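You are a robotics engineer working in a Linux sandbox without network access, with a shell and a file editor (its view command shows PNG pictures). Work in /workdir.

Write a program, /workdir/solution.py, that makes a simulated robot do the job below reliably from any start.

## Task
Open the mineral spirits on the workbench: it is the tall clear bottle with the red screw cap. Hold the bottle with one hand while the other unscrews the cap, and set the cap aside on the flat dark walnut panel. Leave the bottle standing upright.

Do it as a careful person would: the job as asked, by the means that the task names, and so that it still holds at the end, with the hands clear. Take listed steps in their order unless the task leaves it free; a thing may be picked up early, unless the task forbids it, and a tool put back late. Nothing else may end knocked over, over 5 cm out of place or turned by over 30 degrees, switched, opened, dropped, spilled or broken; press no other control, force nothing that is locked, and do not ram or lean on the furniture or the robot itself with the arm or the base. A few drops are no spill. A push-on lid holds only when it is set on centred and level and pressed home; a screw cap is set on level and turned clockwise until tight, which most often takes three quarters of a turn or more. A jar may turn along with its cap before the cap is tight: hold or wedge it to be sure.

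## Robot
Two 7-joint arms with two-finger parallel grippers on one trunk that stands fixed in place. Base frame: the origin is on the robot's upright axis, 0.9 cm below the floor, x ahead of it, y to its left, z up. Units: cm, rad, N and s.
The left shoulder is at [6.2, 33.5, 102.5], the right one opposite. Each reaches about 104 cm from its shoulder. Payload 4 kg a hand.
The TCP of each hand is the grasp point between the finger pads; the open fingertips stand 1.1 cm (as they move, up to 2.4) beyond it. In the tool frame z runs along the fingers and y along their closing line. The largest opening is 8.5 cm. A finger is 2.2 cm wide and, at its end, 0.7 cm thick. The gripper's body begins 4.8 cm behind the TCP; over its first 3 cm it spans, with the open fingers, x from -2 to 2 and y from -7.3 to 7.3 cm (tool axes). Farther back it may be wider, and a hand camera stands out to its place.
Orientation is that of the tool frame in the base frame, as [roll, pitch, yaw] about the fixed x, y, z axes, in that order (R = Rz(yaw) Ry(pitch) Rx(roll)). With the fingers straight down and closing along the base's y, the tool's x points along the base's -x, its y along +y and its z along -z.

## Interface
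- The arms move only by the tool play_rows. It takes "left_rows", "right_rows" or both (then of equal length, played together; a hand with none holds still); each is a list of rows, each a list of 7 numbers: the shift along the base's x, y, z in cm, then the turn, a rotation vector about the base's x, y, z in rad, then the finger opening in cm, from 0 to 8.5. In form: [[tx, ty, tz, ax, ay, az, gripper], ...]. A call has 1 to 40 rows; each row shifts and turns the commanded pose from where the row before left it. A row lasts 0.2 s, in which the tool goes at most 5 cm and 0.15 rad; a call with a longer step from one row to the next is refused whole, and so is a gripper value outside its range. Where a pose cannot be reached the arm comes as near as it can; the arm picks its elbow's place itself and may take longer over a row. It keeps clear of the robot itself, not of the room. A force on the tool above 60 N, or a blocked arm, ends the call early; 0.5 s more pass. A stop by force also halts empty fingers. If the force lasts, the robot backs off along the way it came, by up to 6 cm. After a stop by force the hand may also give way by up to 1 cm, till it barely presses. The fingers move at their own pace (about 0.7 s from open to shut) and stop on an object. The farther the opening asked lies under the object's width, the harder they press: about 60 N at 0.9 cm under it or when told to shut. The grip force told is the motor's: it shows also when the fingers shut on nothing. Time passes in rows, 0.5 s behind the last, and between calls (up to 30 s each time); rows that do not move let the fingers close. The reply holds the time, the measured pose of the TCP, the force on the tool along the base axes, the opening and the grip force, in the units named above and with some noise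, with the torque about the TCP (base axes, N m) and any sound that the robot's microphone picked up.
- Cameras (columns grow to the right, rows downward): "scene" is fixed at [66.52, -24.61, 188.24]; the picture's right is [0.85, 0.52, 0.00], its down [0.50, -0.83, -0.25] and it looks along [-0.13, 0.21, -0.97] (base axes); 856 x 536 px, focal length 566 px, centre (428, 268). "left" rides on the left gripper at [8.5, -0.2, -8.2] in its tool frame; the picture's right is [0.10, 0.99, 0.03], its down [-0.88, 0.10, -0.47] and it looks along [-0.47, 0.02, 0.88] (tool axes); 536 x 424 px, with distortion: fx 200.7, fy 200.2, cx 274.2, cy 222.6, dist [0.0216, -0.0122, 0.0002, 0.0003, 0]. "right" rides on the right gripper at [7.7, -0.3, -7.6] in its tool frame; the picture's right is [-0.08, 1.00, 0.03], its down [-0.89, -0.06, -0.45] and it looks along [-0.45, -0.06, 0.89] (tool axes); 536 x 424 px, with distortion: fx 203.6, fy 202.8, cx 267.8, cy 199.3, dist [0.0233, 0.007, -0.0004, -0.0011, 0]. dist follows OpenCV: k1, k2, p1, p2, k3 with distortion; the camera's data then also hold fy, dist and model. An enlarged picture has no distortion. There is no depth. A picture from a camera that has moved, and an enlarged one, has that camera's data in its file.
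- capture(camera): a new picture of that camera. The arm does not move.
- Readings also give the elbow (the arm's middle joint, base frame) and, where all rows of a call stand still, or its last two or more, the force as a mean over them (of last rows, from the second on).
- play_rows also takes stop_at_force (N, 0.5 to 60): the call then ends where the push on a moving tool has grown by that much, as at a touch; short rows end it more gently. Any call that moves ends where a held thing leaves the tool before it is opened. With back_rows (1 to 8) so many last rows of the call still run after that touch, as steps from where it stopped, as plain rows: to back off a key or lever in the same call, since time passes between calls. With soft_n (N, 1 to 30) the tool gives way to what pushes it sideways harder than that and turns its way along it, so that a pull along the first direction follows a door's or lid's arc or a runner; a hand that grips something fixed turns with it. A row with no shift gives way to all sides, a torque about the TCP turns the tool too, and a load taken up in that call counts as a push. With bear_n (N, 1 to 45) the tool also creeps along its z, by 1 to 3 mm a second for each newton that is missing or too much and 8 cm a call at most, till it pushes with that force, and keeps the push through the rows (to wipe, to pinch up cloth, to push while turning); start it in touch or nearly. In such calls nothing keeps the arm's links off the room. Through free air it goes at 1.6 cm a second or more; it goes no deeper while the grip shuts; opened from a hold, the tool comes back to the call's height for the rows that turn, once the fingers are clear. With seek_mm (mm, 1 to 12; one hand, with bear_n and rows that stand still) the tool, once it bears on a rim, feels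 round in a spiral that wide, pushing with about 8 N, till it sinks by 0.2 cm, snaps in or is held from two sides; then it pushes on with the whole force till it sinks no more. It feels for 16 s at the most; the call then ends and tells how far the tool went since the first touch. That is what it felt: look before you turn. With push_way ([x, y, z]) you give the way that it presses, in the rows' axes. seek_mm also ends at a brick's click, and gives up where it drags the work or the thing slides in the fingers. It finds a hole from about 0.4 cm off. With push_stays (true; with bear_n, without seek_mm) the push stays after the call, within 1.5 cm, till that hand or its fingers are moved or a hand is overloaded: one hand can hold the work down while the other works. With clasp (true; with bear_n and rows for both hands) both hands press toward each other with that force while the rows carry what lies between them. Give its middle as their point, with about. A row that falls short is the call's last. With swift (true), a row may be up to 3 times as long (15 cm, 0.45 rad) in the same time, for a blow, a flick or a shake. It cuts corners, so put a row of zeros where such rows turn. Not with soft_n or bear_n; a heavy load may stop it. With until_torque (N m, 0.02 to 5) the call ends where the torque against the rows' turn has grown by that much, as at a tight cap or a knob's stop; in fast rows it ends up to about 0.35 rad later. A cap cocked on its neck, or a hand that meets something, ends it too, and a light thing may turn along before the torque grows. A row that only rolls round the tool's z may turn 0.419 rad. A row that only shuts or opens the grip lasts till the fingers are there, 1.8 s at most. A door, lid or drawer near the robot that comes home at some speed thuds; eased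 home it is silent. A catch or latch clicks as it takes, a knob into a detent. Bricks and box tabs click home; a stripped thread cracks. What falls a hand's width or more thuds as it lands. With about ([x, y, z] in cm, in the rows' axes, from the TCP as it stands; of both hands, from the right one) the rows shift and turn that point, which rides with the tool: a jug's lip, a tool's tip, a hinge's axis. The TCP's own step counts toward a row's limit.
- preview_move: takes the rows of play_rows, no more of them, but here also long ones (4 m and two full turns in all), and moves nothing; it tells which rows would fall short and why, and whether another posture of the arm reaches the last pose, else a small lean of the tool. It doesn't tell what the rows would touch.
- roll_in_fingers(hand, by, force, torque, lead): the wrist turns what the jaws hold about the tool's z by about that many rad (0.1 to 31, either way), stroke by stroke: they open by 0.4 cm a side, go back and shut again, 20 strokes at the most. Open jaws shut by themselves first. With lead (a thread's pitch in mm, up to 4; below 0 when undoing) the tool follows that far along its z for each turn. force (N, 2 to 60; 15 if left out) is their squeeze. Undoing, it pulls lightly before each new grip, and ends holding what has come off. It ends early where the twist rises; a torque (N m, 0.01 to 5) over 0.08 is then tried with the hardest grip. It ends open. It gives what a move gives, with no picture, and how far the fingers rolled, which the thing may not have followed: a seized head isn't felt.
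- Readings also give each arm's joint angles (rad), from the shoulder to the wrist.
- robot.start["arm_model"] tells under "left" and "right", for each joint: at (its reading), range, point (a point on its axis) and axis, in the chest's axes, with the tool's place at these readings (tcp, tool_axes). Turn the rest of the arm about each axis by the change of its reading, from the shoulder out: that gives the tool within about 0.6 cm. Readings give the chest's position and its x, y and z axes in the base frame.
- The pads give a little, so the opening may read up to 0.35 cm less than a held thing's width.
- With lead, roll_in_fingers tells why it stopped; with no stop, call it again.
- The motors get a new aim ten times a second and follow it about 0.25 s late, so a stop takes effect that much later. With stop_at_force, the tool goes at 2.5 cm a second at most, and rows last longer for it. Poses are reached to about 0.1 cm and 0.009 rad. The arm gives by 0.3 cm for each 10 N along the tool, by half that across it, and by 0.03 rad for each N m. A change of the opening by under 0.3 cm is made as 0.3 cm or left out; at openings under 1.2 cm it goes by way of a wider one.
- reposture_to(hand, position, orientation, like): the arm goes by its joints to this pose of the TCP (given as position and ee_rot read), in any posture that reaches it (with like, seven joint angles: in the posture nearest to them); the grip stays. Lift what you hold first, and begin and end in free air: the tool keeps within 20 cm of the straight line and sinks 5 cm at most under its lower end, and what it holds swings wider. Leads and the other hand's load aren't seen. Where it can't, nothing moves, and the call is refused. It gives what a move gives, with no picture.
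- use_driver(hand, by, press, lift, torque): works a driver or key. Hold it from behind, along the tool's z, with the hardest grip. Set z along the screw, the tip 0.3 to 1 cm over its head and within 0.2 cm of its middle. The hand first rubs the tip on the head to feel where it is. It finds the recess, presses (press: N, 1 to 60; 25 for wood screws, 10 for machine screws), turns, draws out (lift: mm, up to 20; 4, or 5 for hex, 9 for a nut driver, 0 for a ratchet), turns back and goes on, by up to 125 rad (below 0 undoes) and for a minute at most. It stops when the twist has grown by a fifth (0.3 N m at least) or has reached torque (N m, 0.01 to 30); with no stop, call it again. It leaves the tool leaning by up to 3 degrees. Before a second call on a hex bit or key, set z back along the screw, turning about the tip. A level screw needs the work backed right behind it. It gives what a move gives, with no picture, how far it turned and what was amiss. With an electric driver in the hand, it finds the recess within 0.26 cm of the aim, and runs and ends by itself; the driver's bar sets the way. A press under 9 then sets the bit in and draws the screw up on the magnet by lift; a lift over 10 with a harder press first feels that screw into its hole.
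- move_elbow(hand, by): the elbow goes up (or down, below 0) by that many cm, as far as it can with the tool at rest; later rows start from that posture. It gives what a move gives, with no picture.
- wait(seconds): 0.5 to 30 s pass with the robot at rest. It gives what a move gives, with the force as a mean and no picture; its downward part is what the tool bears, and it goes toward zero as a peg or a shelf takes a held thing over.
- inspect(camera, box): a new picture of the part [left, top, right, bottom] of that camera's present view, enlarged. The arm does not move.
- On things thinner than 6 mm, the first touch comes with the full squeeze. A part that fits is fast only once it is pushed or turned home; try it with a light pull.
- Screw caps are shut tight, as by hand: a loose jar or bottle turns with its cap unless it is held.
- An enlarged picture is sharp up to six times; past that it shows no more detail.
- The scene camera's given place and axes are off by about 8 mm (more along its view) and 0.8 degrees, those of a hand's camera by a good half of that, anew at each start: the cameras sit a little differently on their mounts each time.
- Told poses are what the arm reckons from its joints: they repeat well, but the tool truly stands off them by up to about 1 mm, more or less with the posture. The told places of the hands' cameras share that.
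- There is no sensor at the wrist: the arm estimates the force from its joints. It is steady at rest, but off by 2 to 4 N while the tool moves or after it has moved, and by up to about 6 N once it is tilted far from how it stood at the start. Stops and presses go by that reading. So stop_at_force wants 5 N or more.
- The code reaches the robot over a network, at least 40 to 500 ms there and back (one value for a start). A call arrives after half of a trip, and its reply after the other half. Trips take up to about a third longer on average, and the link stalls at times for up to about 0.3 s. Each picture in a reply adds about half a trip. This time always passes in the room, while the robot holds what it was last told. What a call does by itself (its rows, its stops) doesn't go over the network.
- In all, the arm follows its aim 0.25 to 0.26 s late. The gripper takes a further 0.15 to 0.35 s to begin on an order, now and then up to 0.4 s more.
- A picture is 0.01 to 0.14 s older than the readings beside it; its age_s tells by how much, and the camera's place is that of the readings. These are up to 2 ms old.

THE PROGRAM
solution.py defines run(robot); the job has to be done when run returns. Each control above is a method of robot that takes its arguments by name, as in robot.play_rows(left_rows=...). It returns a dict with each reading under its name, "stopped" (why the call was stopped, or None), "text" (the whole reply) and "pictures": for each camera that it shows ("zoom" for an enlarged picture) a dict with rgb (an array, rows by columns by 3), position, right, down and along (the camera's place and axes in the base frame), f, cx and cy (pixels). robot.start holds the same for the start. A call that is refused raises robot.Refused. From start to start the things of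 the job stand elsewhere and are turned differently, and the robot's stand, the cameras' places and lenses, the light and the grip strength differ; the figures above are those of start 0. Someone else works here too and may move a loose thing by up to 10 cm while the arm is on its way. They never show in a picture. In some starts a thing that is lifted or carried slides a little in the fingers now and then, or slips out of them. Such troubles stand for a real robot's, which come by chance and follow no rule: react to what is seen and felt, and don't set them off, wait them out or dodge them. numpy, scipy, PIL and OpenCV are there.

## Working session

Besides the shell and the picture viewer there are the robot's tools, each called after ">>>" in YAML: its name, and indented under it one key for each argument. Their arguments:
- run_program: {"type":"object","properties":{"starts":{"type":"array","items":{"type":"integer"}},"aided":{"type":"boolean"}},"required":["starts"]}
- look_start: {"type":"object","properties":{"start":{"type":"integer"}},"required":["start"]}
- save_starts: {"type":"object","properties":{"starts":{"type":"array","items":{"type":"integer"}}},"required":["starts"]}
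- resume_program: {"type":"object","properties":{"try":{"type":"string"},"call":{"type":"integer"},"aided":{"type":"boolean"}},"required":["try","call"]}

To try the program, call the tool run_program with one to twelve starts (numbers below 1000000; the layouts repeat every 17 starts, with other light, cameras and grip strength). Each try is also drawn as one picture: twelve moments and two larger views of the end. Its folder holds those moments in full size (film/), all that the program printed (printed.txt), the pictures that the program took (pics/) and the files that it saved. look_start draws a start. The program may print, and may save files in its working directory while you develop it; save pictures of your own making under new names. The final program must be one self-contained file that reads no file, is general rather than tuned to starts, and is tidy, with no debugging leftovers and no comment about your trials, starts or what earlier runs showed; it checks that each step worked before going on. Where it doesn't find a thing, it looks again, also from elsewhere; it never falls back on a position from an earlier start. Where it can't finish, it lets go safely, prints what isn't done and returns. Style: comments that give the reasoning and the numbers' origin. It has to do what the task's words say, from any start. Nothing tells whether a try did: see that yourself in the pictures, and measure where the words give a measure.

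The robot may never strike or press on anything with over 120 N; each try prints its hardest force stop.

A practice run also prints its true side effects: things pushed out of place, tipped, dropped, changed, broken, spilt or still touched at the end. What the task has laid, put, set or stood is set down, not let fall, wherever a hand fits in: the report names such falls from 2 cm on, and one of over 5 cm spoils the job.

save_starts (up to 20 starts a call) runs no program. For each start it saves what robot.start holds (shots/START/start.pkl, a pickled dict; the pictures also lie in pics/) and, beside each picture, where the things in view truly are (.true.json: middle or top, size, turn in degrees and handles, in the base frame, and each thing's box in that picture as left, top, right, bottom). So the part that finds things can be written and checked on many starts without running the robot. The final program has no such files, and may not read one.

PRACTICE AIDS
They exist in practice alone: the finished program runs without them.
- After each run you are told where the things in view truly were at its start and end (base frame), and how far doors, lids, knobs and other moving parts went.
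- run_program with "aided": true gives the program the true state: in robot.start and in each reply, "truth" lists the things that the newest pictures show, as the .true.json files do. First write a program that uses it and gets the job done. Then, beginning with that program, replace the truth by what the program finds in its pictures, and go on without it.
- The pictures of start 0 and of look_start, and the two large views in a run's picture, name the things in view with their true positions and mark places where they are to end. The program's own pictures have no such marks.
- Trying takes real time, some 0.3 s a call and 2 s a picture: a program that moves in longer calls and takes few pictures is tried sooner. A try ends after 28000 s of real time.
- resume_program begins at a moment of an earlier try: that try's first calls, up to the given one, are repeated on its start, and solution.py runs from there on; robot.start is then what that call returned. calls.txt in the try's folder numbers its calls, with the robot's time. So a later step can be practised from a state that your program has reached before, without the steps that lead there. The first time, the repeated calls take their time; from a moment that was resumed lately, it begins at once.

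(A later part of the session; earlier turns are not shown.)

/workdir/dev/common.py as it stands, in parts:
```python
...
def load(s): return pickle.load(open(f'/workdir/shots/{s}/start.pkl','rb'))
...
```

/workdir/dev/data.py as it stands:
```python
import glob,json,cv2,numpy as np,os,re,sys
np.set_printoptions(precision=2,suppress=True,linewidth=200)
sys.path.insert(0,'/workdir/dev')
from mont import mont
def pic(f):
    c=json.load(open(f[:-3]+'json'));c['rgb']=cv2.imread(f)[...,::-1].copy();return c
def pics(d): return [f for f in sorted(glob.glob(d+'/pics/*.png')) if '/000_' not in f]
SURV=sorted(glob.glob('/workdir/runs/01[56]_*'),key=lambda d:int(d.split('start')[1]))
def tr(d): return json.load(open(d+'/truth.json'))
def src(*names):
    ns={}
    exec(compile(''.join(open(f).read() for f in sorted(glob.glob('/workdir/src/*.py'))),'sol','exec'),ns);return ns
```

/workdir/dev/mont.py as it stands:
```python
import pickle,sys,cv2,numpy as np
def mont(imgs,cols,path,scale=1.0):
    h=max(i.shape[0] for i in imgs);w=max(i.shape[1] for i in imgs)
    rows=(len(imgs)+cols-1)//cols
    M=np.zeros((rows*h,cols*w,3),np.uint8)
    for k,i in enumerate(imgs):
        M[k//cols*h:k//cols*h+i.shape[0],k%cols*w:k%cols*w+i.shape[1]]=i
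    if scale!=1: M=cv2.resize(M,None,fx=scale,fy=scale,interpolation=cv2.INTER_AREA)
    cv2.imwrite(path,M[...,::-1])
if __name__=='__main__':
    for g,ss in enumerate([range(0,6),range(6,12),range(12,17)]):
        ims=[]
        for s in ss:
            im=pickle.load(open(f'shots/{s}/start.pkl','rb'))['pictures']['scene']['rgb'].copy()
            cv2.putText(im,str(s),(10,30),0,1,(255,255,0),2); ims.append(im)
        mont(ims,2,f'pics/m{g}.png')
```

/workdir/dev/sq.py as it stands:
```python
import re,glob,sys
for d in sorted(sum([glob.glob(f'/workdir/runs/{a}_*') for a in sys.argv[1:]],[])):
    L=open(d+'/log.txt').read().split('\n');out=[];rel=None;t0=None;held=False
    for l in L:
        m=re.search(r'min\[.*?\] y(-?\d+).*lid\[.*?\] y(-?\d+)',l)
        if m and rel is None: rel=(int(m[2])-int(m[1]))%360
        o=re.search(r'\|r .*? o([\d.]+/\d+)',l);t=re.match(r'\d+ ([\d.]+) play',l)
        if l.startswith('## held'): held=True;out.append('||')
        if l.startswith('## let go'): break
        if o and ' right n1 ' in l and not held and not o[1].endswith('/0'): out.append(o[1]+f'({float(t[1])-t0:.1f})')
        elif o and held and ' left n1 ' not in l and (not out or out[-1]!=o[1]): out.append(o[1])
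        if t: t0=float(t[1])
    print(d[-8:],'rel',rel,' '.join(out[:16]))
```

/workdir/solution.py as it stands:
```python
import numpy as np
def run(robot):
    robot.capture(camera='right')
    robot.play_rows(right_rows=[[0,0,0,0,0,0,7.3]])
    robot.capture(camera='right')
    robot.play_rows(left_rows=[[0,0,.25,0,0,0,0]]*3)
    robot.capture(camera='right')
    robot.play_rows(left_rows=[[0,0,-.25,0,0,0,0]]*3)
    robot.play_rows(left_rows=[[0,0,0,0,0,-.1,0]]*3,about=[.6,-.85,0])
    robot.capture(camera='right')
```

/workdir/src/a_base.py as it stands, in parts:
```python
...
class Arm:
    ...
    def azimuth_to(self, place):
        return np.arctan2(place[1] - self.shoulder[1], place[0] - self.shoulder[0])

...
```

View /workdir/runs/019_start118/film.png

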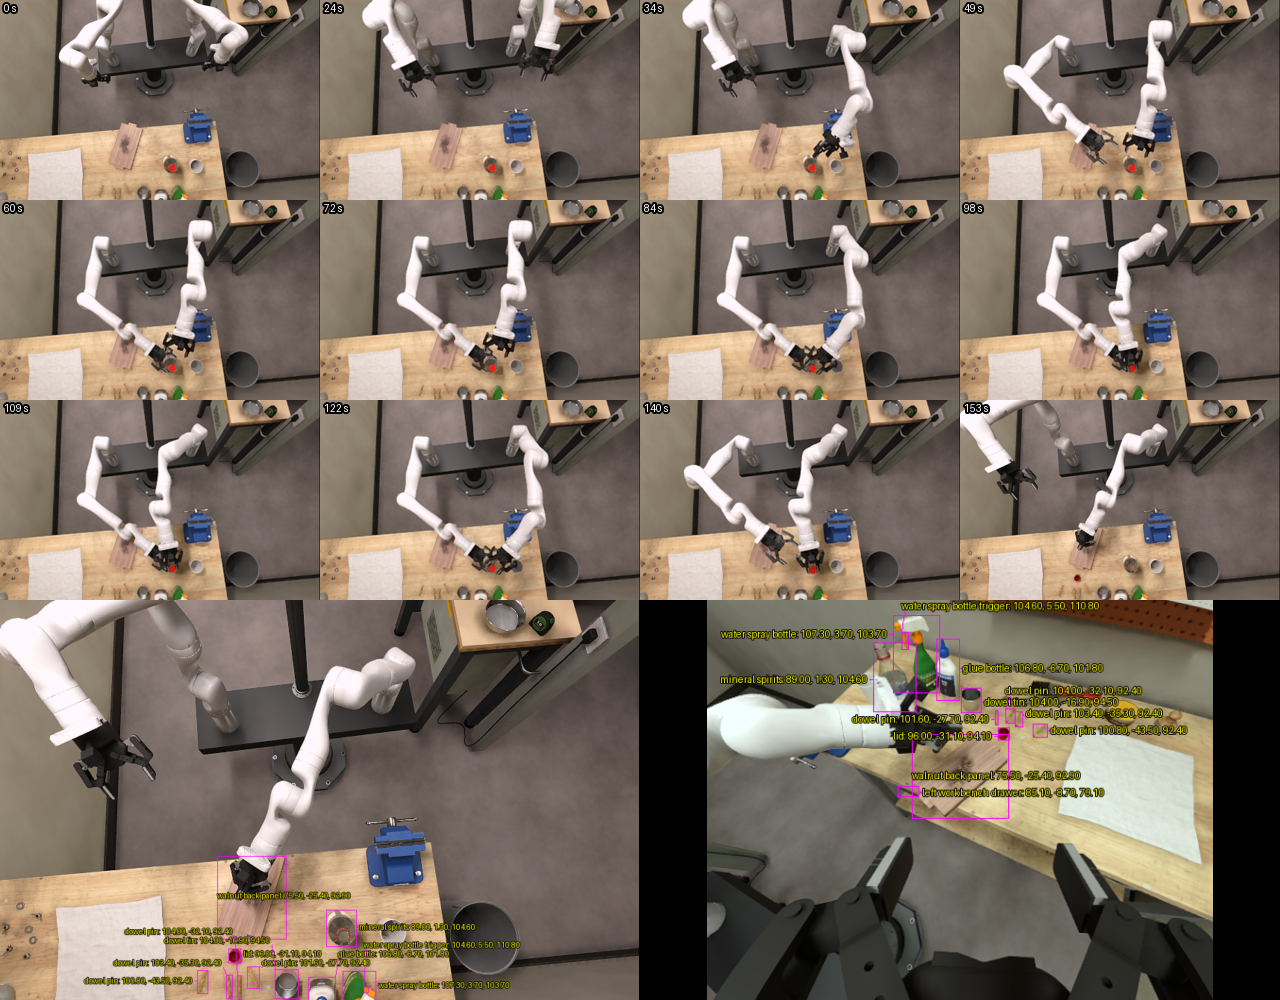

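```bash
cd /workdir && cut -c1-260 runs/019_start106/log.txt | sed -n 1,140p
```

```text
1 1.4 play left n4 p[34.02 16.02 127.02] q[0.3 0.1 -0.3 1.0 0.0 2.0 2.6] |l F[0 -1 -2] Tz-0.05 o8.53/0 |r F[0 0 0] Tz0.00 o8.53/0 min[61.8 3.4 94.6] y-100 t0 lid[61.8 3.4 105.4] y-100 t0
2 8.7 repo left n0 p[50.00 24.00 135.97] q[0.0 -0.2 0.0 1.4 -0.3 1.1 0.3] |l F[2 -2 -2] Tz0.00 o8.53/0 |r F[0 0 1] Tz-0.04 o8.53/0 min[61.8 3.4 94.6] y-100 t0 lid[61.8 3.4 105.4] y-100 t0
3 9.8 play right n2 p[36.20 -9.98 126.92] q[0.6 0.2 -0.0 0.8 0.0 2.1 2.5] |l F[2 -2 -2] Tz0.09 o8.53/0 |r F[3 0 1] Tz0.04 o8.53/0 min[61.8 3.4 94.6] y-100 t0 lid[61.8 3.4 105.4] y-100 t0
4 17.0 repo right n0 p[50.03 -24.02 136.02] q[0.1 -0.2 0.0 1.4 -0.2 1.1 0.3] |l F[-1 -3 2] Tz0.44 o8.53/0 |r F[0 2 -1] Tz-0.14 o8.53/0 min[61.8 3.4 94.6] y-100 t0 lid[61.8 3.4 105.4] y-100 t0
5 0.0 capt left min[61.8 3.4 94.6] y-100 t0 lid[61.8 3.4 105.4] y-100 t0
6 0.0 capt right min[61.8 3.4 94.6] y-100 t0 lid[61.8 3.4 105.4] y-100 t0
7 0.0 capt scene min[61.8 3.4 94.6] y-100 t0 lid[61.8 3.4 105.4] y-100 t0
8 21.6 play left n12 p[55.43 10.72 115.08] q[0.3 0.1 0.3 1.9 -1.1 0.7 2.4] |l F[0 0 2] Tz0.03 o8.53/0 |r F[-1 2 -1] Tz-0.16 o8.53/0 min[61.8 3.4 94.6] y-100 t0 lid[61.8 3.4 105.4] y-100 t0
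9 0.0 insp left min[61.8 3.4 94.6] y-100 t0 lid[61.8 3.4 105.4] y-100 t0
10 25.8 play left n17 p[55.38 10.62 115.11] q[0.4 0.1 0.3 1.9 -1.1 0.7 0.6] |l F[0 -1 0] Tz0.11 o8.53/0 |r F[-1 2 0] Tz-0.16 o8.53/0 min[61.8 3.4 94.6] y-100 t0 lid[61.8 3.4 105.4] y-100 t0
11 0.0 insp left min[61.8 3.4 94.6] y-100 t0 lid[61.8 3.4 105.4] y-100 t0
12 30.1 play left n7 p[52.79 5.67 115.14] q[0.7 0.1 -0.2 1.9 1.1 0.7 -2.4] |l F[0 0 0] Tz0.25 o8.53/0 |r F[0 1 -1] Tz-0.05 o8.53/0 min[61.8 3.4 94.6] y-100 t0 lid[61.8 3.4 105.4] y-100 t0
13 0.0 insp left min[61.8 3.4 94.6] y-100 t0 lid[61.8 3.4 105.4] y-100 t0
14 34.4 play left n17 p[52.86 5.63 115.10] q[0.6 0.1 -0.2 1.9 1.1 0.7 -0.6] |l F[0 -2 0] Tz0.41 o8.53/0 |r F[0 1 -1] Tz-0.03 o8.53/0 min[61.8 3.4 94.6] y-100 t0 lid[61.8 3.4 105.4] y-100 t0
15 0.0 insp left min[61.8 3.4 94.6] y-100 t0 lid[61.8 3.4 105.4] y-100 t0
16 36.9 play left n7 p[53.63 8.35 115.18] q[0.4 -0.0 -0.0 2.0 -0.0 0.2 0.0] |l F[2 0 -1] Tz0.05 o8.53/0 |r F[0 1 -2] Tz-0.11 o8.53/0 min[61.8 3.4 94.6] y-100 t0 lid[61.8 3.4 105.4] y-100 t0
17 0.0 insp left min[61.8 3.4 94.6] y-100 t0 lid[61.8 3.4 105.4] y-100 t0
## fit [61.88 3.36 106.23] 1.62 0.02
## plan 1.00 0.60 [-0.94 -0.04]
18 44.5 repo right n0 p[54.88 -7.57 114.17] q[-0.8 0.7 -1.2 2.2 1.1 -0.7 -0.2] |l F[1 -4 0] Tz0.40 o8.53/0 |r F[0 3 0] Tz-0.06 o8.53/0 min[61.8 3.4 94.6] y-100 t0 lid[61.8 3.4 105.4] y-100 t0
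19 0.0 insp left min[61.8 3.4 94.6] y-100 t0 lid[61.8 3.4 105.4] y-100 t0
## check [0.00 -0.01 -0.00] 0.01
20 47.4 play right n10 p[54.79 -7.55 95.21] q[-0.6 1.1 -0.8 2.2 1.0 -0.9 0.4] |l F[0 -3 0] Tz0.28 o8.53/0 |r F[-2 2 1] Tz-0.14 o8.53/0 min[61.8 3.4 94.6] y-100 t0 lid[61.8 3.4 105.4] y-100 t0
21 0.0 insp left min[61.8 3.4 94.6] y-100 t0 lid[61.8 3.4 105.4] y-100 t0
## check [0.00 -0.00 -0.00] 0.01
22 48.7 play right n2 p[56.75 -4.63 95.19] q[-0.5 1.1 -0.8 2.2 0.9 -0.9 0.4] |l F[1 -4 1] Tz0.28 o8.53/0 |r F[0 3 -1] Tz-0.07 o8.53/0 min[61.8 3.4 94.6] y-100 t0 lid[61.8 3.4 105.4] y-100 t0
23 0.0 insp left min[61.8 3.4 94.6] y-100 t0 lid[61.8 3.4 105.4] y-100 t0
## check [0.00 -0.01 0.00] 0.01
24 50.0 play right n2 p[58.41 -2.06 95.22] q[-0.4 1.2 -0.8 2.1 0.9 -0.9 0.4] |l F[1 -4 1] Tz0.30 o8.53/0 |r F[-1 2 1] Tz-0.13 o8.53/0 min[61.8 3.4 94.6] y-100 t0 lid[61.8 3.4 105.4] y-100 t0
25 0.0 insp left min[61.8 3.4 94.6] y-100 t0 lid[61.8 3.4 105.4] y-100 t0
## check [0.00 -0.01 0.00] 0.01
26 52.9 play right n10 p[61.90 3.39 95.18] q[-0.3 1.2 -0.8 2.0 0.8 -0.9 0.4] |l F[1 -4 1] Tz0.29 o8.53/0 |r F[0 2 -2] Tz-0.09 o8.53/0 min[61.8 3.4 94.6] y-100 t0 lid[61.8 3.4 105.4] y-100 t0
27 0.0 insp left min[61.8 3.4 94.6] y-100 t0 lid[61.8 3.4 105.4] y-100 t0
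## check [-0.00 -0.01 0.00] 0.01
28 54.5 play right n1 p[61.89 3.36 95.21] q[-0.3 1.2 -0.8 2.0 0.8 -0.9 0.4] |l F[1 -4 1] Tz0.29 o8.53/0 |r F[0 2 -2] Tz-0.11 o8.25/0 min[61.8 3.4 94.6] y-100 t0 lid[61.8 3.4 105.4] y-100 t0
29 55.8 play right n1 p[61.88 3.37 95.20] q[-0.3 1.2 -0.8 2.0 0.8 -0.9 0.4] |l F[1 -4 1] Tz0.29 o8.53/0 |r F[0 2 -2] Tz-0.10 o7.90/0 min[61.8 3.4 94.6] y-100 t0 lid[61.8 3.4 105.4] y-100 t0
30 57.2 play right n1 p[61.88 3.37 95.21] q[-0.3 1.2 -0.8 2.0 0.8 -0.9 0.4] |l F[1 -4 1] Tz0.29 o8.53/0 |r F[0 2 -2] Tz-0.11 o7.53/0 min[61.8 3.4 94.6] y-100 t0 lid[61.8 3.4 105.4] y-100 t0
31 58.6 play right n1 p[61.88 3.37 95.20] q[-0.3 1.2 -0.8 2.0 0.8 -0.9 0.4] |l F[1 -4 1] Tz0.29 o8.53/0 |r F[0 2 -2] Tz-0.09 o7.25/0 min[61.8 3.4 94.6] y-100 t0 lid[61.8 3.4 105.4] y-100 t0
32 60.0 play right n1 p[61.82 3.42 95.25] q[-0.3 1.2 -0.8 2.0 0.8 -0.9 0.4] |l F[1 -4 1] Tz0.28 o8.53/0 |r F[-2 3 -2] Tz-0.06 o6.97/2 min[61.8 3.4 94.6] y-100 t0 lid[61.9 3.4 105.4] y-100 t0
33 61.2 play right n1 p[61.81 3.40 95.26] q[-0.3 1.2 -0.8 2.0 0.8 -0.9 0.4] |l F[1 -4 1] Tz0.29 o8.53/0 |r F[-1 2 -2] Tz-0.09 o6.76/6 min[61.9 3.5 94.7] y-100 t0 lid[61.9 3.5 105.4] y-100 t0
34 62.5 play right n1 p[61.86 3.40 95.27] q[-0.3 1.2 -0.8 2.0 0.8 -0.9 0.4] |l F[1 -4 2] Tz0.30 o8.53/0 |r F[-2 2 -1] Tz-0.08 o6.57/12 min[61.9 3.5 94.7] y-101 t1 lid[62.0 3.5 105.4] y-101 t1
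35 63.6 play right n1 p[61.85 3.38 95.27] q[-0.3 1.2 -0.8 2.0 0.8 -0.9 0.4] |l F[1 -4 1] Tz0.29 o8.53/0 |r F[-2 2 -1] Tz-0.11 o6.45/18 min[61.9 3.5 94.7] y-101 t0 lid[62.0 3.5 105.4] y-101 t0
## squeezed 5.94 17.50
36 65.2 play right n1 p[61.80 3.36 95.28] q[-0.3 1.2 -0.8 2.0 0.8 -0.9 0.4] |l F[1 -4 1] Tz0.30 o8.53/0 |r F[-2 3 0] Tz-0.26 o6.73/8 min[61.9 3.5 94.7] y-101 t0 lid[61.9 3.5 105.4] y-101 t0
37 66.2 play right n1 p[61.82 3.36 95.29] q[-0.3 1.2 -0.8 2.0 0.8 -0.9 0.4] |l F[1 -4 1] Tz0.30 o8.53/0 |r F[-3 3 1] Tz-0.24 o6.48/15 min[61.9 3.5 94.7] y-101 t0 lid[62.0 3.5 105.4] y-101 t0
38 0.0 insp left min[61.9 3.5 94.7] y-101 t0 lid[62.0 3.5 105.4] y-101 t0
## check [0.19 0.09 0.00] 0.01
## held
39 69.1 play left n5 p[61.44 4.30 110.67] q[0.1 0.3 -0.2 1.7 -1.1 0.6 1.5] |l F[1 -1 3] Tz-0.01 o5.83/0 |r F[-3 2 2] Tz-0.16 o6.48/15 min[61.9 3.5 94.7] y-101 t0 lid[62.0 3.5 105.4] y-101 t0
40 70.8 play left n5 p[61.36 4.26 106.69] q[0.0 0.4 -0.2 1.8 -1.3 0.5 1.7] |l F[0 0 4] Tz-0.10 o5.83/0 |r F[-3 2 2] Tz-0.17 o6.48/15 min[61.9 3.5 94.7] y-101 t0 lid[62.0 3.5 105.4] y-101 t0
41 72.8 play left n1 p[61.36 4.27 106.72] q[0.0 0.4 -0.2 1.8 -1.3 0.5 1.8] |l F[1 1 2] Tz-0.11 o3.19/31 |r F[-3 2 1] Tz-0.13 o6.48/15 min[61.9 3.5 94.6] y-101 t0 lid[61.9 3.5 105.4] y-101 t0
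42 75.9 play left n10 p[60.94 3.49 106.76] q[1.5 0.5 1.0 1.8 -2.6 -0.2 2.0] |l F[0 1 0] Tz0.07 o3.19/31 |r F[-2 4 2] Tz-0.16 o6.48/14 min[61.9 3.5 94.6] y-101 t0 lid[61.9 3.5 105.4] y-50 t0
## stroke None
43 77.2 play left n1 p[60.94 3.37 106.77] q[1.5 0.5 1.0 1.8 -2.6 -0.2 2.0] |l F[0 -1 0] Tz0.20 o5.80/0 |r F[-3 3 1] Tz-0.25 o6.48/14 min[61.9 3.5 94.6] y-101 t0 lid[61.9 3.5 105.4] y-50 t0
44 80.3 play left n11 p[61.38 4.32 106.77] q[0.1 0.4 -0.1 1.8 -1.3 0.6 1.8] |l F[1 -2 0] Tz0.02 o5.83/0 |r F[-3 2 2] Tz-0.16 o6.48/14 min[61.9 3.5 94.6] y-101 t0 lid[61.9 3.5 105.4] y-50 t0
45 81.8 play left n1 p[61.36 4.30 106.77] q[0.1 0.4 -0.1 1.8 -1.3 0.6 1.8] |l F[0 -2 1] Tz0.18 o3.25/31 |r F[-2 3 2] Tz-0.15 o6.48/14 min[61.9 3.5 94.6] y-101 t0 lid[61.9 3.5 105.4] y-50 t0
46 84.7 play left n10 p[60.94 3.47 106.83] q[1.4 0.5 1.0 1.8 -2.5 -0.3 1.9] |l F[-1 1 -1] Tz0.13 o3.25/30 |r F[-2 2 2] Tz-0.22 o6.48/14 min[61.9 3.5 94.6] y-102 t0 lid[61.9 3.5 105.5] y1 t0
## stroke None
47 85.9 play left n1 p[60.90 3.41 106.87] q[1.4 0.5 1.0 1.8 -2.5 -0.3 1.9] |l F[0 -1 -1] Tz0.17 o5.83/0 |r F[-2 2 2] Tz-0.20 o6.48/15 min[61.9 3.5 94.6] y-102 t0 lid[61.9 3.5 105.5] y1 t0
48 88.9 play left n11 p[61.38 4.27 106.98] q[0.2 0.4 0.0 1.8 -1.4 0.6 1.8] |l F[1 -4 0] Tz0.08 o5.83/0 |r F[-3 1 3] Tz-0.22 o6.48/14 min[61.9 3.5 94.6] y-102 t0 lid[61.9 3.5 105.5] y1 t0
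49 90.9 play left n1 p[61.38 4.30 106.93] q[0.2 0.4 0.0 1.8 -1.4 0.6 1.8] |l F[1 -2 2] Tz0.02 o3.25/31 |r F[-2 2 2] Tz-0.21 o6.48/14 min[61.9 3.5 94.6] y-102 t0 lid[61.9 3.5 105.5] y1 t0
50 93.8 play left n10 p[60.97 3.48 106.95] q[1.4 0.5 0.9 1.8 -2.4 -0.3 1.8] |l F[1 2 -1] Tz0.15 o3.25/31 |r F[-3 2 3] Tz-0.24 o6.48/14 min[61.9 3.5 94.6] y-102 t0 lid[61.9 3.5 105.6] y53 t0
## stroke None
51 95.2 play left n1 p[60.96 3.47 106.96] q[1.4 0.5 0.9 1.8 -2.4 -0.3 1.8] |l F[2 -1 -1] Tz0.15 o5.83/0 |r F[-2 2 4] Tz-0.18 o6.48/14 min[61.9 3.5 94.6] y-102 t0 lid[61.9 3.5 105.5] y53 t0
52 98.2 play left n11 p[61.42 4.30 106.95] q[0.2 0.4 0.0 1.8 -1.3 0.6 1.8] |l F[0 -1 -1] Tz0.09 o5.83/0 |r F[-3 2 4] Tz-0.23 o6.48/14 min[61.9 3.5 94.6] y-102 t0 lid[61.9 3.5 105.5] y53 t0
53 99.7 play left n1 p[61.41 4.25 106.99] q[0.2 0.4 0.0 1.8 -1.3 0.6 1.8] |l F[0 -2 0] Tz0.09 o3.25/31 |r F[-2 2 4] Tz-0.28 o6.48/14 min[61.9 3.5 94.6] y-102 t0 lid[61.9 3.5 105.6] y53 t0
54 102.5 play left n10 p[60.99 3.52 107.05] q[1.4 0.5 0.9 1.8 -2.4 -0.3 1.8] |l F[2 1 -2] Tz0.15 o3.25/30 |r F[-3 3 3] Tz-0.32 o6.48/14 min[61.9 3.5 94.6] y-102 t0 lid[61.9 3.5 105.6] y104 t0
## stroke None
55 104.0 play left n1 p[60.89 3.39 107.06] q[1.4 0.5 0.9 1.8 -2.4 -0.3 1.8] |l F[1 -2 -2] Tz0.30 o5.83/0 |r F[-4 3 3] Tz-0.46 o6.48/14 min[61.9 3.5 94.6] y-102 t0 lid[61.9 3.5 105.6] y104 t0
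56 106.9 play left n11 p[61.38 4.25 107.15] q[0.2 0.4 0.1 1.8 -1.4 0.6 1.8] |l F[1 -1 2] Tz-0.12 o5.83/0 |r F[-3 3 3] Tz-0.51 o6.48/14 min[61.9 3.5 94.6] y-102 t0 lid[61.9 3.5 105.6] y104 t0
57 109.1 play left n1 p[61.35 4.27 107.02] q[0.2 0.4 0.0 1.8 -1.4 0.6 1.8] |l F[2 -2 2] Tz-0.09 o3.19/31 |r F[-3 3 3] Tz-0.46 o6.48/14 min[61.9 3.5 94.6] y-102 t0 lid[61.9 3.5 105.6] y104 t0
58 112.7 play left n10 p[61.04 3.46 107.09] q[1.4 0.5 0.9 1.8 -2.4 -0.3 1.8] |l F[0 0 -2] Tz0.17 o3.19/30 |r F[-2 1 0] Tz-0.46 o6.48/14 min[62.0 3.4 94.6] y-102 t0 lid[62.0 3.4 105.7] y156 t0
## stroke None
59 114.9 play left n1 p[60.92 3.45 107.16] q[1.4 0.5 0.9 1.8 -2.4 -0.3 1.8] |l F[0 -1 1] Tz0.14 o5.83/0 |r F[-2 1 0] Tz-0.45 o6.48/14 min[61.9 3.5 94.6] y-102 t0 lid[61.9 3.5 105.7] y156 t0
60 117.8 play left n11 p[61.44 4.27 107.19] q[0.3 0.4 0.1 1.8 -1.4 0.7 1.8] |l F[0 -2 1] Tz0.22 o5.83/0 |r F[-2 1 0] Tz-0.43 o6.48/14 min[61.9 3.5 94.6] y-102 t0 lid[61.9 3.5 105.7] y156 t0
61 119.1 play left n1 p[61.39 4.26 107.13] q[0.3 0.4 0.1 1.8 -1.4 0.7 1.8] |l F[1 -2 0] Tz0.04 o3.19/31 |r F[-2 1 0] Tz-0.40 o6.48/14 min[61.9 3.5 94.6] y-102 t0 lid[61.9 3.5 105.7] y156 t0
62 121.9 play left n10 p[60.93 3.45 107.19] q[1.4 0.5 0.9 1.8 -2.4 -0.3 1.8] |l F[2 -1 1] Tz0.29 o3.19/31 |r F[-2 2 -1] Tz-0.40 o6.48/14 min[61.9 3.5 94.6] y-102 t0 lid[61.9 3.4 105.7] y-153 t0
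## stroke None
63 123.2 play left n3 p[60.92 3.46 107.74] q[1.4 0.4 0.9 1.8 -2.4 -0.3 1.8] |l F[0 -2 -1] Tz0.25 o3.19/30 |r F[-2 3 -1] Tz-0.48 o6.48/14 min[61.9 3.5 94.6] y-102 t0 lid[61.9 3.5 106.2] y-153 t0
## pull 0.55
64 126.8 play left n15 p[60.97 3.43 111.16] q[1.4 0.4 0.8 1.7 -2.4 -0.4 1.9] |l F[0 -2 -2] Tz0.23 o3.19/31 |r F[-2 3 -1] Tz-0.48 o6.48/15 min[61.9 3.5 94.6] y-102 t0 lid[61.9 3.4 109.7] y-153 t0
## lift None
65 128.1 play right n1 p[61.83 3.36 95.26] q[-0.3 1.2 -0.8 2.0 0.8 -0.9 0.4] |l F[0 -2 -2] Tz0.23 o3.19/30 |r F[-1 4 -1] Tz-0.47 o8.53/0 min[61.9 3.5 94.6] y-102 t0 lid[61.9 3.4 109.6] y-153 t0
## let go
66 130.9 play right n10 p[58.36 -2.12 95.25] q[-0.4 1.1 -0.8 2.1 0.9 -0.9 0.4] |l F[0 -2 -2] Tz0.24 o3.19/31 |r F[1 4 -2] Tz-0.11 o8.53/0 min[61.9 3.5 94.6] y-102 t0 lid[61.9 3.4 109.6] y-153 t0
67 132.1 play right n3 p[54.81 -7.62 95.27] q[-0.6 1.1 -0.8 2.2 1.0 -0.9 0.4] |l F[1 -2 -2] Tz0.38 o3.19/31 |r F[2 5 -1] Tz-0.06 o8.53/0 min[61.9 3.5 94.6] y-102 t0 lid[61.9 3.4 109.6] y-153 t0
## left it
68 135.1 play right n11 p[54.87 -7.62 127.03] q[-1.1 0.6 -1.5 1.9 1.5 -0.4 -0.8] |l F[0 -3 -2] Tz0.28 o3.19/30 |r F[1 2 -2] Tz-0.05 o8.53/0 min[61.9 3.5 94.6] y-102 t0 lid[61.9 3.4 109.6] y-153 t0
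69 143.5 repo right n0 p[47.95 -42.04 134.01] q[-0.6 -0.1 0.1 1.4 -0.7 1.4 1.0] |l F[0 -1 -1] Tz0.21 o3.19/30 |r F[1 3 -2] Tz-0.32 o8.53/0 min[61.9 3.5 94.6] y-102 t0 lid[61.9 3.4 109.6] y-153 t0
70 0.0 capt left min[61.9 3.5 94.6] y-102 t0 lid[61.9 3.4 109.6] y-153 t0
71 0.0 capt right min[61.9 3.5 94.6] y-102 t0 lid[61.9 3.4 109.6] y-153 t0
72 0.0 capt scene min[61.9 3.5 94.6] y-102 t0 lid[61.9 3.4 109.6] y-153 t0
## panel [-0.50 -0.50 0.00]
73 151.7 play left n30 p[70.97 -14.03 95.17] q[0.9 0.8 0.4 1.4 -2.5 0.0 2.2] |l F[1 0 0] Tz0.01 o3.19/30 |r F[1 3 -1] Tz-0.28 o8.53/0 min[61.9 3.5 94.6] y-102 t0 lid[71.9 -14.4 93.7] y-178 t0
## carried None
74 159.7 play left n39 p[71.05 -14.09 87.49] q[1.0 1.0 0.6 1.5 -2.7 0.2 2.2] |l F[0 -1 0] Tz0.07 o3.19/32 |r F[0 3 0] Tz-0.27 o8.53/0 min[61.9 3.5 94.6] y-102 t0 lid[72.0 -14.5 86.0] y-178 t1 STOP stopped in row 37 (left hand): the force on the tool changed by
## down stopped in row 37 (left hand): the force on the tool changed by as much as was asked; the commanded pose now lies on the row's line, as far along as the tool got
75 161.2 play left n1 p[70.97 -13.98 87.49] q[1.0 1.0 0.6 1.5 -2.7 0.2 2.2] |l F[0 -2 -2] Tz0.17 o6.51/0 |r F[0 3 -1] Tz-0.27 o8.53/0 min[61.9 3.5 94.6] y-102 t0 lid[71.9 -14.3 86.0] y-178 t0
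## open
76 163.0 play left n6 p[71.02 -13.94 95.13] q[0.9 0.8 0.3 1.4 -2.5 0.0 2.2] |l F[-1 -1 0] Tz0.37 o6.51/0 |r F[1 2 0] Tz-0.18 o8.53/0 min[61.9 3.5 94.6] y-102 t0 lid[71.9 -14.3 86.0] y-178 t0
77 169.9 play left n30 p[61.40 2.67 111.01] q[1.2 0.4 0.6 1.7 -2.3 -0.4 1.8] |l F[0 -4 1] Tz0.45 o6.51/0 |r F[1 2 -1] Tz-0.10 o8.53/0 min[61.9 3.5 94.6] y-102 t0 lid[71.9 -14.3 86.0] y-178 t0
78 171.8 play left n6 p[61.39 2.75 127.18] q[1.1 0.2 0.4 1.3 -2.6 -0.9 2.3] |l F[0 -4 -1] Tz0.46 o6.51/0 |r F[1 1 -1] Tz-0.06 o8.53/0 min[61.9 3.5 94.6] y-102 t0
79 180.4 repo left n0 p[50.01 24.03 135.97] q[0.1 -0.2 0.0 1.4 -0.3 1.1 0.3] |l F[2 1 0] Tz-0.03 o6.51/0 |r F[1 1 0] Tz-0.05 o8.53/0 min[61.9 3.5 94.6] y-102 t0
80 0.0 capt left min[61.9 3.5 94.6] y-102 t0
81 0.0 capt right min[61.9 3.5 94.6] y-102 t0
82 0.0 capt scene min[61.9 3.5 94.6] y-102 t0
## end [[72.71 -12.23 82.52] [70.47 -12.19 90.19] [71.77 -14.68 86.47]]
```

```bash
cd /workdir && tail -12 runs/019_start118/log.txt | cut -c1-420; for r in 028 029 030; do echo == $r; cat runs/${r}_start118/solution.py | head -30; cut -c1-220 runs/${r}_start118/printed.txt | head -45; done
```

```text
## let go
64 136.3 play right n10 p[84.53 -3.27 103.79] q[-0.4 1.4 -1.3 1.3 0.8 -0.2 0.5] |l F[-1 0 1] Tz0.03 o3.60/48 |r F[-2 2 -1] Tz-0.31 o8.51/0 min[89.0 1.3 104.6] y92 t0 lid[89.1 1.5 120.9] y109 t1
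65 137.7 play right n3 p[79.99 -8.00 103.82] q[-0.5 1.3 -1.2 1.5 0.9 -0.3 0.4] |l F[-1 0 0] Tz-0.07 o3.60/48 |r F[0 2 0] Tz-0.03 o8.51/0 min[89.0 1.3 104.6] y92 t0 lid[89.1 1.5 120.8] y109 t1
## left it
66 140.3 play right n8 p[79.98 -7.93 127.09] q[-0.5 1.0 -1.5 1.3 0.7 0.2 0.3] |l F[0 -1 0] Tz0.10 o3.60/48 |r F[0 1 1] Tz-0.03 o8.51/0 min[89.0 1.3 104.6] y92 t0 lid[89.1 1.5 120.8] y109 t1
67 145.9 repo right n0 p[47.94 -42.03 134.05] q[-0.6 -0.1 0.1 1.4 -0.7 1.4 1.0] |l F[-1 0 0] Tz-0.18 o3.60/48 |r F[-1 1 -1] Tz-0.09 o8.51/0 min[89.0 1.3 104.6] y92 t0 lid[89.1 1.5 120.9] y109 t1
68 0.0 capt left min[89.0 1.3 104.6] y92 t0 lid[89.1 1.5 120.9] y109 t1
69 0.0 capt right min[89.0 1.3 104.6] y92 t0 lid[89.1 1.5 120.9] y109 t1
70 0.0 capt scene min[89.0 1.3 104.6] y92 t0 lid[89.1 1.5 120.9] y109 t1
## panel [0.50 -0.50 0.00]
71 152.5 play left n30 p[75.15 -24.76 111.42] q[0.8 0.9 0.3 0.9 -0.5 0.4 0.3] |l F[-1 0 0] Tz0.26 o0.00/35 |r F[-1 1 0] Tz-0.08 o8.51/0 min[89.0 1.3 104.6] y92 t0 lid[93.4 -32.8 93.7] y154 t153 STOP stopped in row 23 (left hand): the held thing left the tool; the commanded pose is now the measured one TXT heard: thud
## carried stopped in row 23 (left hand): the held thing left the tool; the commanded pose is now the measured one
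== 028
import numpy as np
def run(robot):
    def f(r):
        l=[x for x in r['truth'] if x['name']=='lid']
        print(r['clock'],r['left_position'],r['left_opening'],r['left_finger_force'],l and (np.round(np.array(l[0]['centre'])-r['left_position'],1).tolist(),l[0]['tilt']),bool(r['stopped']));return r
    rows=[[-.7,-1.3,-.45,0,0,-.035,0]]*20+[[0,0,-1,0,0,0,0]]*10
    for k in range(0,30,3):
        if f(robot.play_rows(left_rows=rows[k:k+3]))['stopped']: break
    f(robot.wait(seconds=1));print([x for x in robot.capture(camera='scene')['truth'] if x['name']=='lid'])
140.5 [86.19, -1.74, 121.18] 3.56 47.0 ([1.1, -0.1, -1.5], 3) False
142.0 [84.12, -5.22, 119.9] 3.56 46.9 ([1.1, -0.2, -1.5], 4) False
143.3 [82.4, -8.55, 118.52] 3.56 46.7 ([1.1, -0.3, -1.5], 4) False
145.2 [81.64, -10.1, 118.56] 3.56 46.9 ([1.1, -0.4, -1.5], 6) True
147.0 [81.7, -10.0, 118.61] 3.56 47.2 ([1.1, -0.4, -1.4], 5) False
[{'name': 'lid', 'centre': [82.8, -10.4, 117.1], 'size': [3.6, 3.6, 2.3], 'yaw': 81.0, 'tilt': 5, 'foot_top_z': [115.8, 118.5]}]
== 029
import numpy as np
def run(robot):
    def f(r):
        l=[x for x in r['truth'] if x['name']=='lid']
        print(r['clock'],r['left_position'],r['left_opening'],r['left_finger_force'],l and (np.round(np.array(l[0]['centre'])-r['left_position'],1).tolist(),l[0]['tilt']),r['stopped'],np.round(r['left_joint angles'],1));return r
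    rows=[[-.57,-1.14,-.48,0,0,-.03,0]]*24+[[0,0,-1,0,0,0,0]]*9
    for k in range(0,33,3):
        if f(robot.play_rows(left_rows=rows[k:k+3]))['left_opening']<1: break
    f(robot.wait(seconds=1));print([x for x in robot.capture(camera='left')['truth'] if x['name']=='lid'])
140.5 [86.48, -1.34, 121.1] 3.56 47.0 ([1.1, -0.1, -1.5], 3) None [ 0.8  0.9  0.9  0.6 -0.3  0.7 -0.5]
141.8 [85.02, -4.31, 119.62] 3.56 46.9 ([1.1, -0.2, -1.5], 4) None [ 0.9  0.9  0.9  0.8 -0.3  0.6 -0.4]
143.2 [83.56, -7.24, 118.41] 3.56 46.7 ([1.0, -0.3, -1.5], 4) None [ 0.9  0.8  0.7  0.9 -0.3  0.5 -0.2]
145.1 [82.83, -8.82, 118.07] 3.56 46.9 ([1.1, -0.4, -1.5], 4) stopped in row 3 (left hand): the arm was blocked (hand on the other arm); the commanded pose is now the measured one [ 0.8  0.8  0.6  0.9 -0.3  0.4 -0.1]
146.6 [81.87, -10.94, 117.67] 3.56 47.2 ([1.0, -0.6, -1.5], 5) None [ 0.7  0.8  0.4  0.9 -0.4  0.4  0. ]
148.7 [81.15, -12.57, 117.53] 3.56 46.6 ([0.9, -0.6, -1.4], 6) stopped in row 3 (left hand): the arm was blocked (hand on the other arm); the commanded pose is now the measured one [ 0.6  0.7  0.2  0.9 -0.4  0.3  0.2]
150.0 [79.97, -14.97, 116.9] 3.56 47.2 ([0.9, -0.7, -1.4], 7) None [ 0.6  0.8  0.   0.9 -0.4  0.3  0.3]
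151.8 [79.42, -16.69, 116.77] 3.56 46.9 ([0.9, -0.9, -1.4], 9) stopped in row 3 (left hand): the arm was blocked (hand on the other arm); the commanded pose is now the measured one [ 0.5  0.8 -0.1  0.9 -0.4  0.3  0.5]
153.1 [79.29, -16.52, 115.64] 3.56 47.3 ([0.8, -0.9, -1.4], 8) None [ 0.5  0.8 -0.1  0.9 -0.4  0.3  0.5]
154.4 [79.13, -16.55, 113.71] 3.56 47.1 ([0.9, -0.8, -1.4], 8) None [ 0.4  0.8 -0.2  1.  -0.4  0.2  0.5]
156.2 [78.92, -16.61, 111.54] 3.56 46.8 ([0.9, -0.8, -1.4], 8) stopped in row 3 (left hand): the arm was blocked (hand on the other arm); the commanded pose is now the measured one [ 0.4  0.8 -0.2  1.1 -0.4  0.1  0.5]
157.9 [78.91, -16.63, 111.62] 3.56 47.3 ([0.9, -0.9, -1.4], 8) None [ 0.4  0.8 -0.3  1.1 -0.4  0.1  0.6]
[{'name': 'lid', 'centre': [79.8, -17.5, 110.2], 'size': [3.6, 3.6, 2.3], 'yaw': 62.0, 'tilt': 8, 'foot_top_z': [108.7, 111.7]}]
== 030
import numpy as np
def run(robot):
    def f(r):
        l=[x for x in r['truth'] if x['name']=='lid']
        print(r['clock'],r['left_position'],r['left_opening'],r['left_finger_force'],l and (np.round(np.array(l[0]['centre'])-r['left_position'],1).tolist(),l[0]['tilt']),r['stopped'],np.round(r['left_joint angles'],1));return r
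    print(robot.start.get('right_position'),robot.wait(seconds=.5)['right_position'])
    print(robot.reposture_to(hand='right',position=[48,-42,134],orientation=[3.14,-.87,.35])['right_position'])
    rows=[[-.57,-1.14,-.48,0,0,-.03,0]]*24+[[0,0,-1,0,0,0,0]]*9
    for k in range(0,33,3):
        if f(robot.play_rows(left_rows=rows[k:k+3]))['left_opening']<1: break
    f(robot.wait(seconds=1));print([x for x in robot.capture(camera='left')['truth'] if x['name']=='lid'])
[80.02, -8.01, 127.01] [80.02, -8.01, 127.02]
[47.98, -42.0, 133.99]
147.2 [86.24, -1.99, 121.01] 3.56 46.9 ([1.1, -0.0, -1.5], 3) None [ 0.8  0.9  0.9  0.6 -0.3  0.7 -0.5]
148.5 [84.53, -5.44, 119.54] 3.56 47.0 ([1.1, -0.1, -1.5], 3) None [ 0.9  0.9  0.9  0.7 -0.3  0.6 -0.4]
149.9 [82.79, -8.9, 118.12] 3.56 46.7 ([1.1, -0.2, -1.5], 3) None [ 0.9  0.9  0.8  0.8 -0.3  0.6 -0.3]
151.2 [81.14, -12.31, 116.74] 3.56 47.2 ([1.1, -0.3, -1.5], 3) None [ 0.9  0.8  0.8  0.9 -0.3  0.5 -0.3]
152.5 [79.38, -15.71, 115.28] 3.56 47.5 ([1.0, -0.4, -1.5], 3) None [ 0.9  0.8  0.7  0.9 -0.3  0.4 -0.2]
153.8 [77.75, -19.15, 113.74] 3.56 47.0 ([1.0, -0.5, -1.4], 3) None [ 0.9  0.8  0.6  0.9 -0.3  0.3 -0.1]
155.2 [76.04, -22.54, 112.28] 3.56 46.8 ([1.0, -0.6, -1.5], 4) None [ 0.9  0.8  0.4  0.9 -0.3  0.3 -0. ]
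156.5 [74.33, -25.94, 110.91] 3.56 46.9 ([0.9, -0.7, -1.5], 4) None [ 0.9  0.9  0.3  0.9 -0.3  0.3  0.1]
157.8 [74.26, -25.96, 107.87] 3.56 46.6 ([0.9, -0.6, -1.5], 4) None [ 0.9  0.9  0.3  1.  -0.3  0.2  0.1]
159.1 [74.34, -25.92, 104.89] 3.56 47.1 ([0.9, -0.7, -1.5], 4) None [ 0.9  0.9  0.3  1.  -0.3  0.1  0.1]
160.4 [74.32, -25.94, 101.94] 3.56 47.4 ([0.9, -0.7, -1.5], 4) None [ 0.8  0.9  0.2  1.1 -0.3  0.   0.1]
162.1 [74.29, -25.97, 101.96] 3.56 47.5 ([0.9, -0.6, -1.5], 4) None [ 0.8  0.9  0.2  1.1 -0.3  0.   0.1]
[{'name': 'lid', 'centre': [75.2, -26.6, 100.5], 'size': [3.6, 3.6, 2.3], 'yaw': 65.0, 'tilt': 4, 'foot_top_z': [99.2, 101.7]}]
```

```bash
cd /workdir && grep -h STOP runs/019*/log.txt runs/018*/log.txt | grep -v "as much as was asked" | cut -c1-500; python3 dev/sq.py 018 019
```

```text
30 65.2 play right n1 p[90.09 5.57 102.89] q[0.4 1.1 0.1 1.1 -2.6 0.7 2.6] |l F[0 2 2] Tz-0.35 o8.52/0 |r F[2 -4 2] Tz0.46 o7.72/3 min[90.2 5.7 103.5] y-86 t0 lid[90.2 5.7 115.2] y-86 t0 STOP stopped in row 1 (right hand): the held thing left the tool; the commanded pose is now the measured one
59 107.1 play left n1 p[75.16 7.88 108.18] q[-0.0 0.6 -0.3 1.4 -0.8 0.5 1.3] |l F[0 -2 0] Tz0.11 o3.25/35 |r F[-1 5 -4] Tz-0.58 o6.71/4 min[75.9 7.2 95.3] y-172 t0 lid[75.9 7.1 106.4] y157 t0 STOP stopped in row 1 (right hand): the held thing left the tool; the commanded pose is now the measured one
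40 68.4 play left n10 p[70.11 7.23 116.64] q[1.3 0.6 1.3 1.4 -0.4 0.6 -0.3] |l F[1 1 1] Tz-0.02 o3.48/92 |r F[0 -3 1] Tz0.31 o7.36/16 min[71.3 7.3 103.3] y156 t0 lid[71.3 7.3 115.1] y-152 t0 STOP stopped in row 10 (right hand): the held thing left the tool; the commanded pose is now the measured one
71 152.5 play left n30 p[75.15 -24.76 111.42] q[0.8 0.9 0.3 0.9 -0.5 0.4 0.3] |l F[-1 0 0] Tz0.26 o0.00/35 |r F[-1 1 0] Tz-0.08 o8.51/0 min[89.0 1.3 104.6] y92 t0 lid[93.4 -32.8 93.7] y154 t153 STOP stopped in row 23 (left hand): the held thing left the tool; the commanded pose is now the measured one TXT heard: thud
8_start0 rel 84 6.96/1(1.3) 6.70/6(1.2) 6.47/12(1.0) 6.29/18(1.4) 6.62/4(2.1) 6.36/12(1.2) || 6.36/13 6.36/12 6.36/13 6.36/12 6.36/13 6.36/12 6.36/13 6.36/12 6.36/13
8_start1 rel 0 7.60/3(1.5) 7.24/9(1.1) 7.04/16(1.1) || 7.04/16 7.04/12 7.04/13 7.04/12 7.04/13 7.04/12 7.04/13 7.04/12 7.04/13 7.04/12 8.52/0
8_start2 rel 30 7.55/2(1.3) 7.28/7(1.2) 7.07/13(2.1) 6.77/20(1.3) 7.28/6(3.1) 7.04/12(2.2) || 6.97/17 6.97/16 6.97/10 7.00/11 6.97/10 7.00/11 6.97/10 6.97/11 6.97/10
start105 rel 0 7.60/2(1.6) 7.72/3(3.0) 7.36/6(1.1) 7.16/11(1.9) 7.00/18(1.8) 7.24/10(1.9) 7.08/15(2.5) || 7.08/14 7.08/15 7.08/16 7.08/14 7.08/15 7.04/15 7.08/15 7.04/15
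start106 rel 0 6.97/2(1.4) 6.76/6(1.2) 6.57/12(1.3) 6.45/18(1.1) 6.73/8(1.6) 6.48/15(1.0) || 6.48/15 6.48/14 6.48/15 8.53/0
start107 rel 73 7.57/1(1.3) 7.31/6(1.0) 7.16/12(1.2) 7.05/18(0.9) 7.51/9(1.3) 7.08/16(1.0) || 7.08/15 7.08/16 7.05/15 7.05/16 7.05/15 7.08/15 7.05/15 7.08/15 7.05/16
start108 rel 48 6.96/2(1.3) 6.64/9(1.0) 6.48/16(1.0) || 6.48/17 6.48/16 6.48/17 6.48/16 6.48/17 6.48/16 6.48/17 6.48/16 6.48/17 6.48/16 8.52/0
start109 rel 35 6.89/8(1.4) 6.32/49(1.3) || 6.92/0 6.92/1 6.92/0 6.92/1 6.92/0 6.92/1 8.52/0
start110 rel 68 6.97/1(1.3) 6.32/24(1.7) 6.76/4(1.3) || 6.76/5 6.76/4 6.76/5 6.76/4 6.81/5 6.76/4 6.76/3 6.76/4 6.76/3 6.71/4 6.71/3 6.76/4
start111 rel 54 
start112 rel 46 7.24/1(1.3) 7.00/1(1.3) 6.68/3(1.3) 6.56/7(1.9) 6.36/13(1.2) 6.21/18(1.3) 6.53/10(1.5) 6.32/13(1.3) || 6.32/12 6.32/13 6.27/12 6.24/12 6.24/11 6.24/12 6.24/11
start113 rel 69 7.53/1(1.4) 7.29/4(1.3) 6.98/9(1.3) 6.79/16(1.2) || 6.79/16 6.79/15 6.79/16 8.46/0
start114 rel 0 7.56/1(1.6) 7.32/5(1.5) 7.17/9(1.2) 6.99/15(1.5) || 6.99/15 6.96/15 6.96/14 6.96/15 6.96/14 6.96/15 6.96/14 8.52/0
start117 rel 0 7.20/7(1.2) 7.00/14(1.2) 6.80/25(1.8) 7.32/5(1.2) 6.92/17(1.3) || 6.92/17 6.92/16 7.36/16
start118 rel 64 7.59/2(1.5) 7.23/11(1.4) 7.13/14(1.1) 6.86/18(2.0) 7.33/4(1.7) 7.00/13(2.7) || 7.00/12 7.00/11 7.00/12 6.96/11 7.00/11 6.96/11 7.00/11 6.96/11 7.00/11
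```

```bash
cd /workdir && ls shots | tr '\n' ' '; ls shots/3 shots/3/pics; cat dev/common.py; cat > dev/t_lay.py <<'E'
from data import *;import pickle,time
globals().update(src())
def truth(n):
    T={}
    for f in glob.glob(f'/workdir/shots/{n}/pics/*.true.json'):
        j=json.load(open(f))
        for x in (j if isinstance(j,list) else j.get('things',[])): T[x['name']]=x
    return T
if __name__=='__main__':
  for n in sorted(map(int,os.listdir('/workdir/shots')),key=lambda n:(n%17,n)):
    T=truth(n);S=pickle.load(open(f'/workdir/shots/{n}/start.pkl','rb'));A={h:Arm(S,h) for h in HANDS}
    if 'lid' not in T or 'walnut back panel' not in T: print(n,'-');continue
    b=np.array(T['lid']['centre']);P=T['walnut back panel'];p=np.array(P['centre'])
    print(n%17,n,b,p,P['yaw'],'rel',(p-b)[:2],'dL',round(np.linalg.norm((p-A['left'].shoulder)[:2]),1),'daz',round(A['left'].azimuth_to(b)-A['left'].azimuth_to(p),2))
  print(A['left'].length,A['left'].hand_length)
E
cd dev && python3 t_lay.py; cd ..; tail -n 3 runs/019_start110/printed.txt; grep -il "dent\|broken" runs/*/*.txt
```

```text
0 1 10 11 12 13 14 15 16 17 18 19 2 20 21 22 23 24 25 26 27 28 29 3 30 31 32 33 35 36 4 5 53 6 7 8 9 shots/3:
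pics
start.pkl

shots/3/pics:
000_left.json
000_left.png
000_left.true.json
000_right.json
000_right.png
000_right.true.json
000_scene.json
000_scene.png
000_scene.true.json
import pickle,json,glob,os,numpy as np
from scipy.spatial.transform import Rotation as Rot
def load(s): return pickle.load(open(f'/workdir/shots/{s}/start.pkl','rb'))
def truth(s):
    T={}
    for c in ('left','right','scene'):
        for x in json.load(open(f'/workdir/shots/{s}/pics/000_{c}.true.json'))['things']: T[x['name']]=x
    return T
def starts(): return sorted(int(os.path.basename(p)) for p in glob.glob('/workdir/shots/*'))
0 0 [ 64.7   6.3 105.3] [ 75.7 -23.6  84.1] -14.0 rel [ 11.  -29.9] dL 89.8 daz 0.26
0 17 [ 64.7   6.3 105.3] [ 75.7 -23.6  84.1] -14.0 rel [ 11.  -29.9] dL 89.8 daz 0.26
1 1 [ 67.7  -2.1 118.8] [ 70.  -31.7  94.7] 56.0 rel [  2.3 -29.6] dL 91.0 daz 0.27
1 18 [ 67.7  -2.1 118.8] [ 70.  -31.7  94.7] 56.0 rel [  2.3 -29.6] dL 91.0 daz 0.27
1 35 [ 67.7  -2.1 118.8] [ 70.  -31.7  94.7] 56.0 rel [  2.3 -29.6] dL 91.0 daz 0.27
2 -
19 -
36 -
53 -
3 -
20 -
4 4 [ 61.8   3.4 105.4] [ 73.3 -15.   84.1] -61.0 rel [ 11.5 -18.4] dL 82.7 daz 0.13
4 21 [ 61.8   3.4 105.4] [ 73.3 -15.   84.1] -61.0 rel [ 11.5 -18.4] dL 82.7 daz 0.13
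5 5 [ 70.4  15.5 114.8] [ 83.  -21.3  91.5] 165.0 rel [ 12.6 -36.8] dL 94.2 daz 0.35
5 22 [ 70.4  15.5 114.8] [ 83.  -21.3  91.5] 165.0 rel [ 12.6 -36.8] dL 94.2 daz 0.35
6 6 [ 65.7  -9.  104.4] [ 71.1 -30.2  83.1] 126.0 rel [  5.4 -21.2] dL 90.7 daz 0.16
6 23 [ 65.7  -9.  104.4] [ 71.1 -30.2  83.1] 126.0 rel [  5.4 -21.2] dL 90.7 daz 0.16
7 -
24 -
8 8 [ 76.    7.2 106.2] [ 76.6 -11.9  84.7] 69.0 rel [  0.6 -19.1] dL 83.6 daz 0.21
8 25 [ 76.    7.2 106.2] [ 76.6 -11.9  84.7] 69.0 rel [  0.6 -19.1] dL 83.7 daz 0.21
9 9 [ 64.1   6.  103.4] [ 71.3 -17.9  82.4] 79.0 rel [  7.2 -23.9] dL 82.8 daz 0.23
9 26 [ 64.1   6.  103.4] [ 71.3 -17.9  82.4] 79.0 rel [  7.2 -23.9] dL 82.8 daz 0.23
10 -
27 -
11 -
28 -
12 12 [ 69.   -2.3 114.7] [ 76.3 -25.1  91.5] -45.0 rel [  7.3 -22.8] dL 91.2 daz 0.18
12 29 [ 69.   -2.3 114.7] [ 76.3 -25.1  91.5] -45.0 rel [  7.3 -22.8] dL 91.2 daz 0.18
13 13 [ 64.8  -0.9 107.2] [ 74.6 -21.7  85.6] 103.0 rel [  9.8 -20.8] dL 87.7 daz 0.15
13 30 [ 64.8  -0.9 107.2] [ 74.6 -21.7  85.6] 103.0 rel [  9.8 -20.8] dL 87.7 daz 0.15
14 14 [ 71.7   5.  103.3] [ 76.9 -16.8  82.3] 89.0 rel [  5.2 -21.8] dL 86.6 daz 0.21
14 31 [ 71.7   5.  103.3] [ 76.9 -16.8  82.3] 89.0 rel [  5.2 -21.8] dL 86.6 daz 0.21
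15 15 [ 71.3   6.4 109.4] [ 74.4 -21.9  87.3] -112.0 rel [  3.1 -28.3] dL 87.7 daz 0.29
15 32 [ 71.2   7.1 115. ] [ 74.5 -22.7  91.9] -112.0 rel [  3.3 -29.8] dL 88.3 daz 0.3
16 -
33 -
73.52699215548681 30.950064620287954
```

```bash
cd /workdir/dev && cat > t_lay.py <<'E'
from data import *;import pickle,time
globals().update(src())
S=pickle.load(open(f'/workdir/shots/0/start.pkl','rb'));A={h:Arm(S,h) for h in HANDS}
for d in SURV:
    T=tr(d);b=np.array(T['lid']['centre']);P=T['walnut back panel'];p=np.array(P['centre'])
    near=[(n[:9],np.round(np.array(x['centre'])-b)[:2].astype(int).tolist()) for n,x in T.items() if 1<np.linalg.norm((np.array(x['centre'])-b)[:2])<24 and x['size'][2]>4 and 'drawer' not in n]
    print(d[-2:],b,p,P['yaw'],'rel',(p-b)[:2],'dL',round(np.linalg.norm((p-A['left'].shoulder)[:2]),1),'daz',round(A['left'].azimuth_to(b)-A['left'].azimuth_to(p),2),near)
E
python3 t_lay.py
```

```text
Traceback (most recent call last):
  File "/workdir/dev/t_lay.py", line 6, in <module>
    near=[(n[:9],np.round(np.array(x['centre'])-b)[:2].astype(int).tolist()) for n,x in T.items() if 1<np.linalg.norm((np.array(x['centre'])-b)[:2])<24 and x['size'][2]>4 and 'drawer' not in n]
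                                                                                                                                                            ~^^^^^^^^
KeyError: 'size'
```

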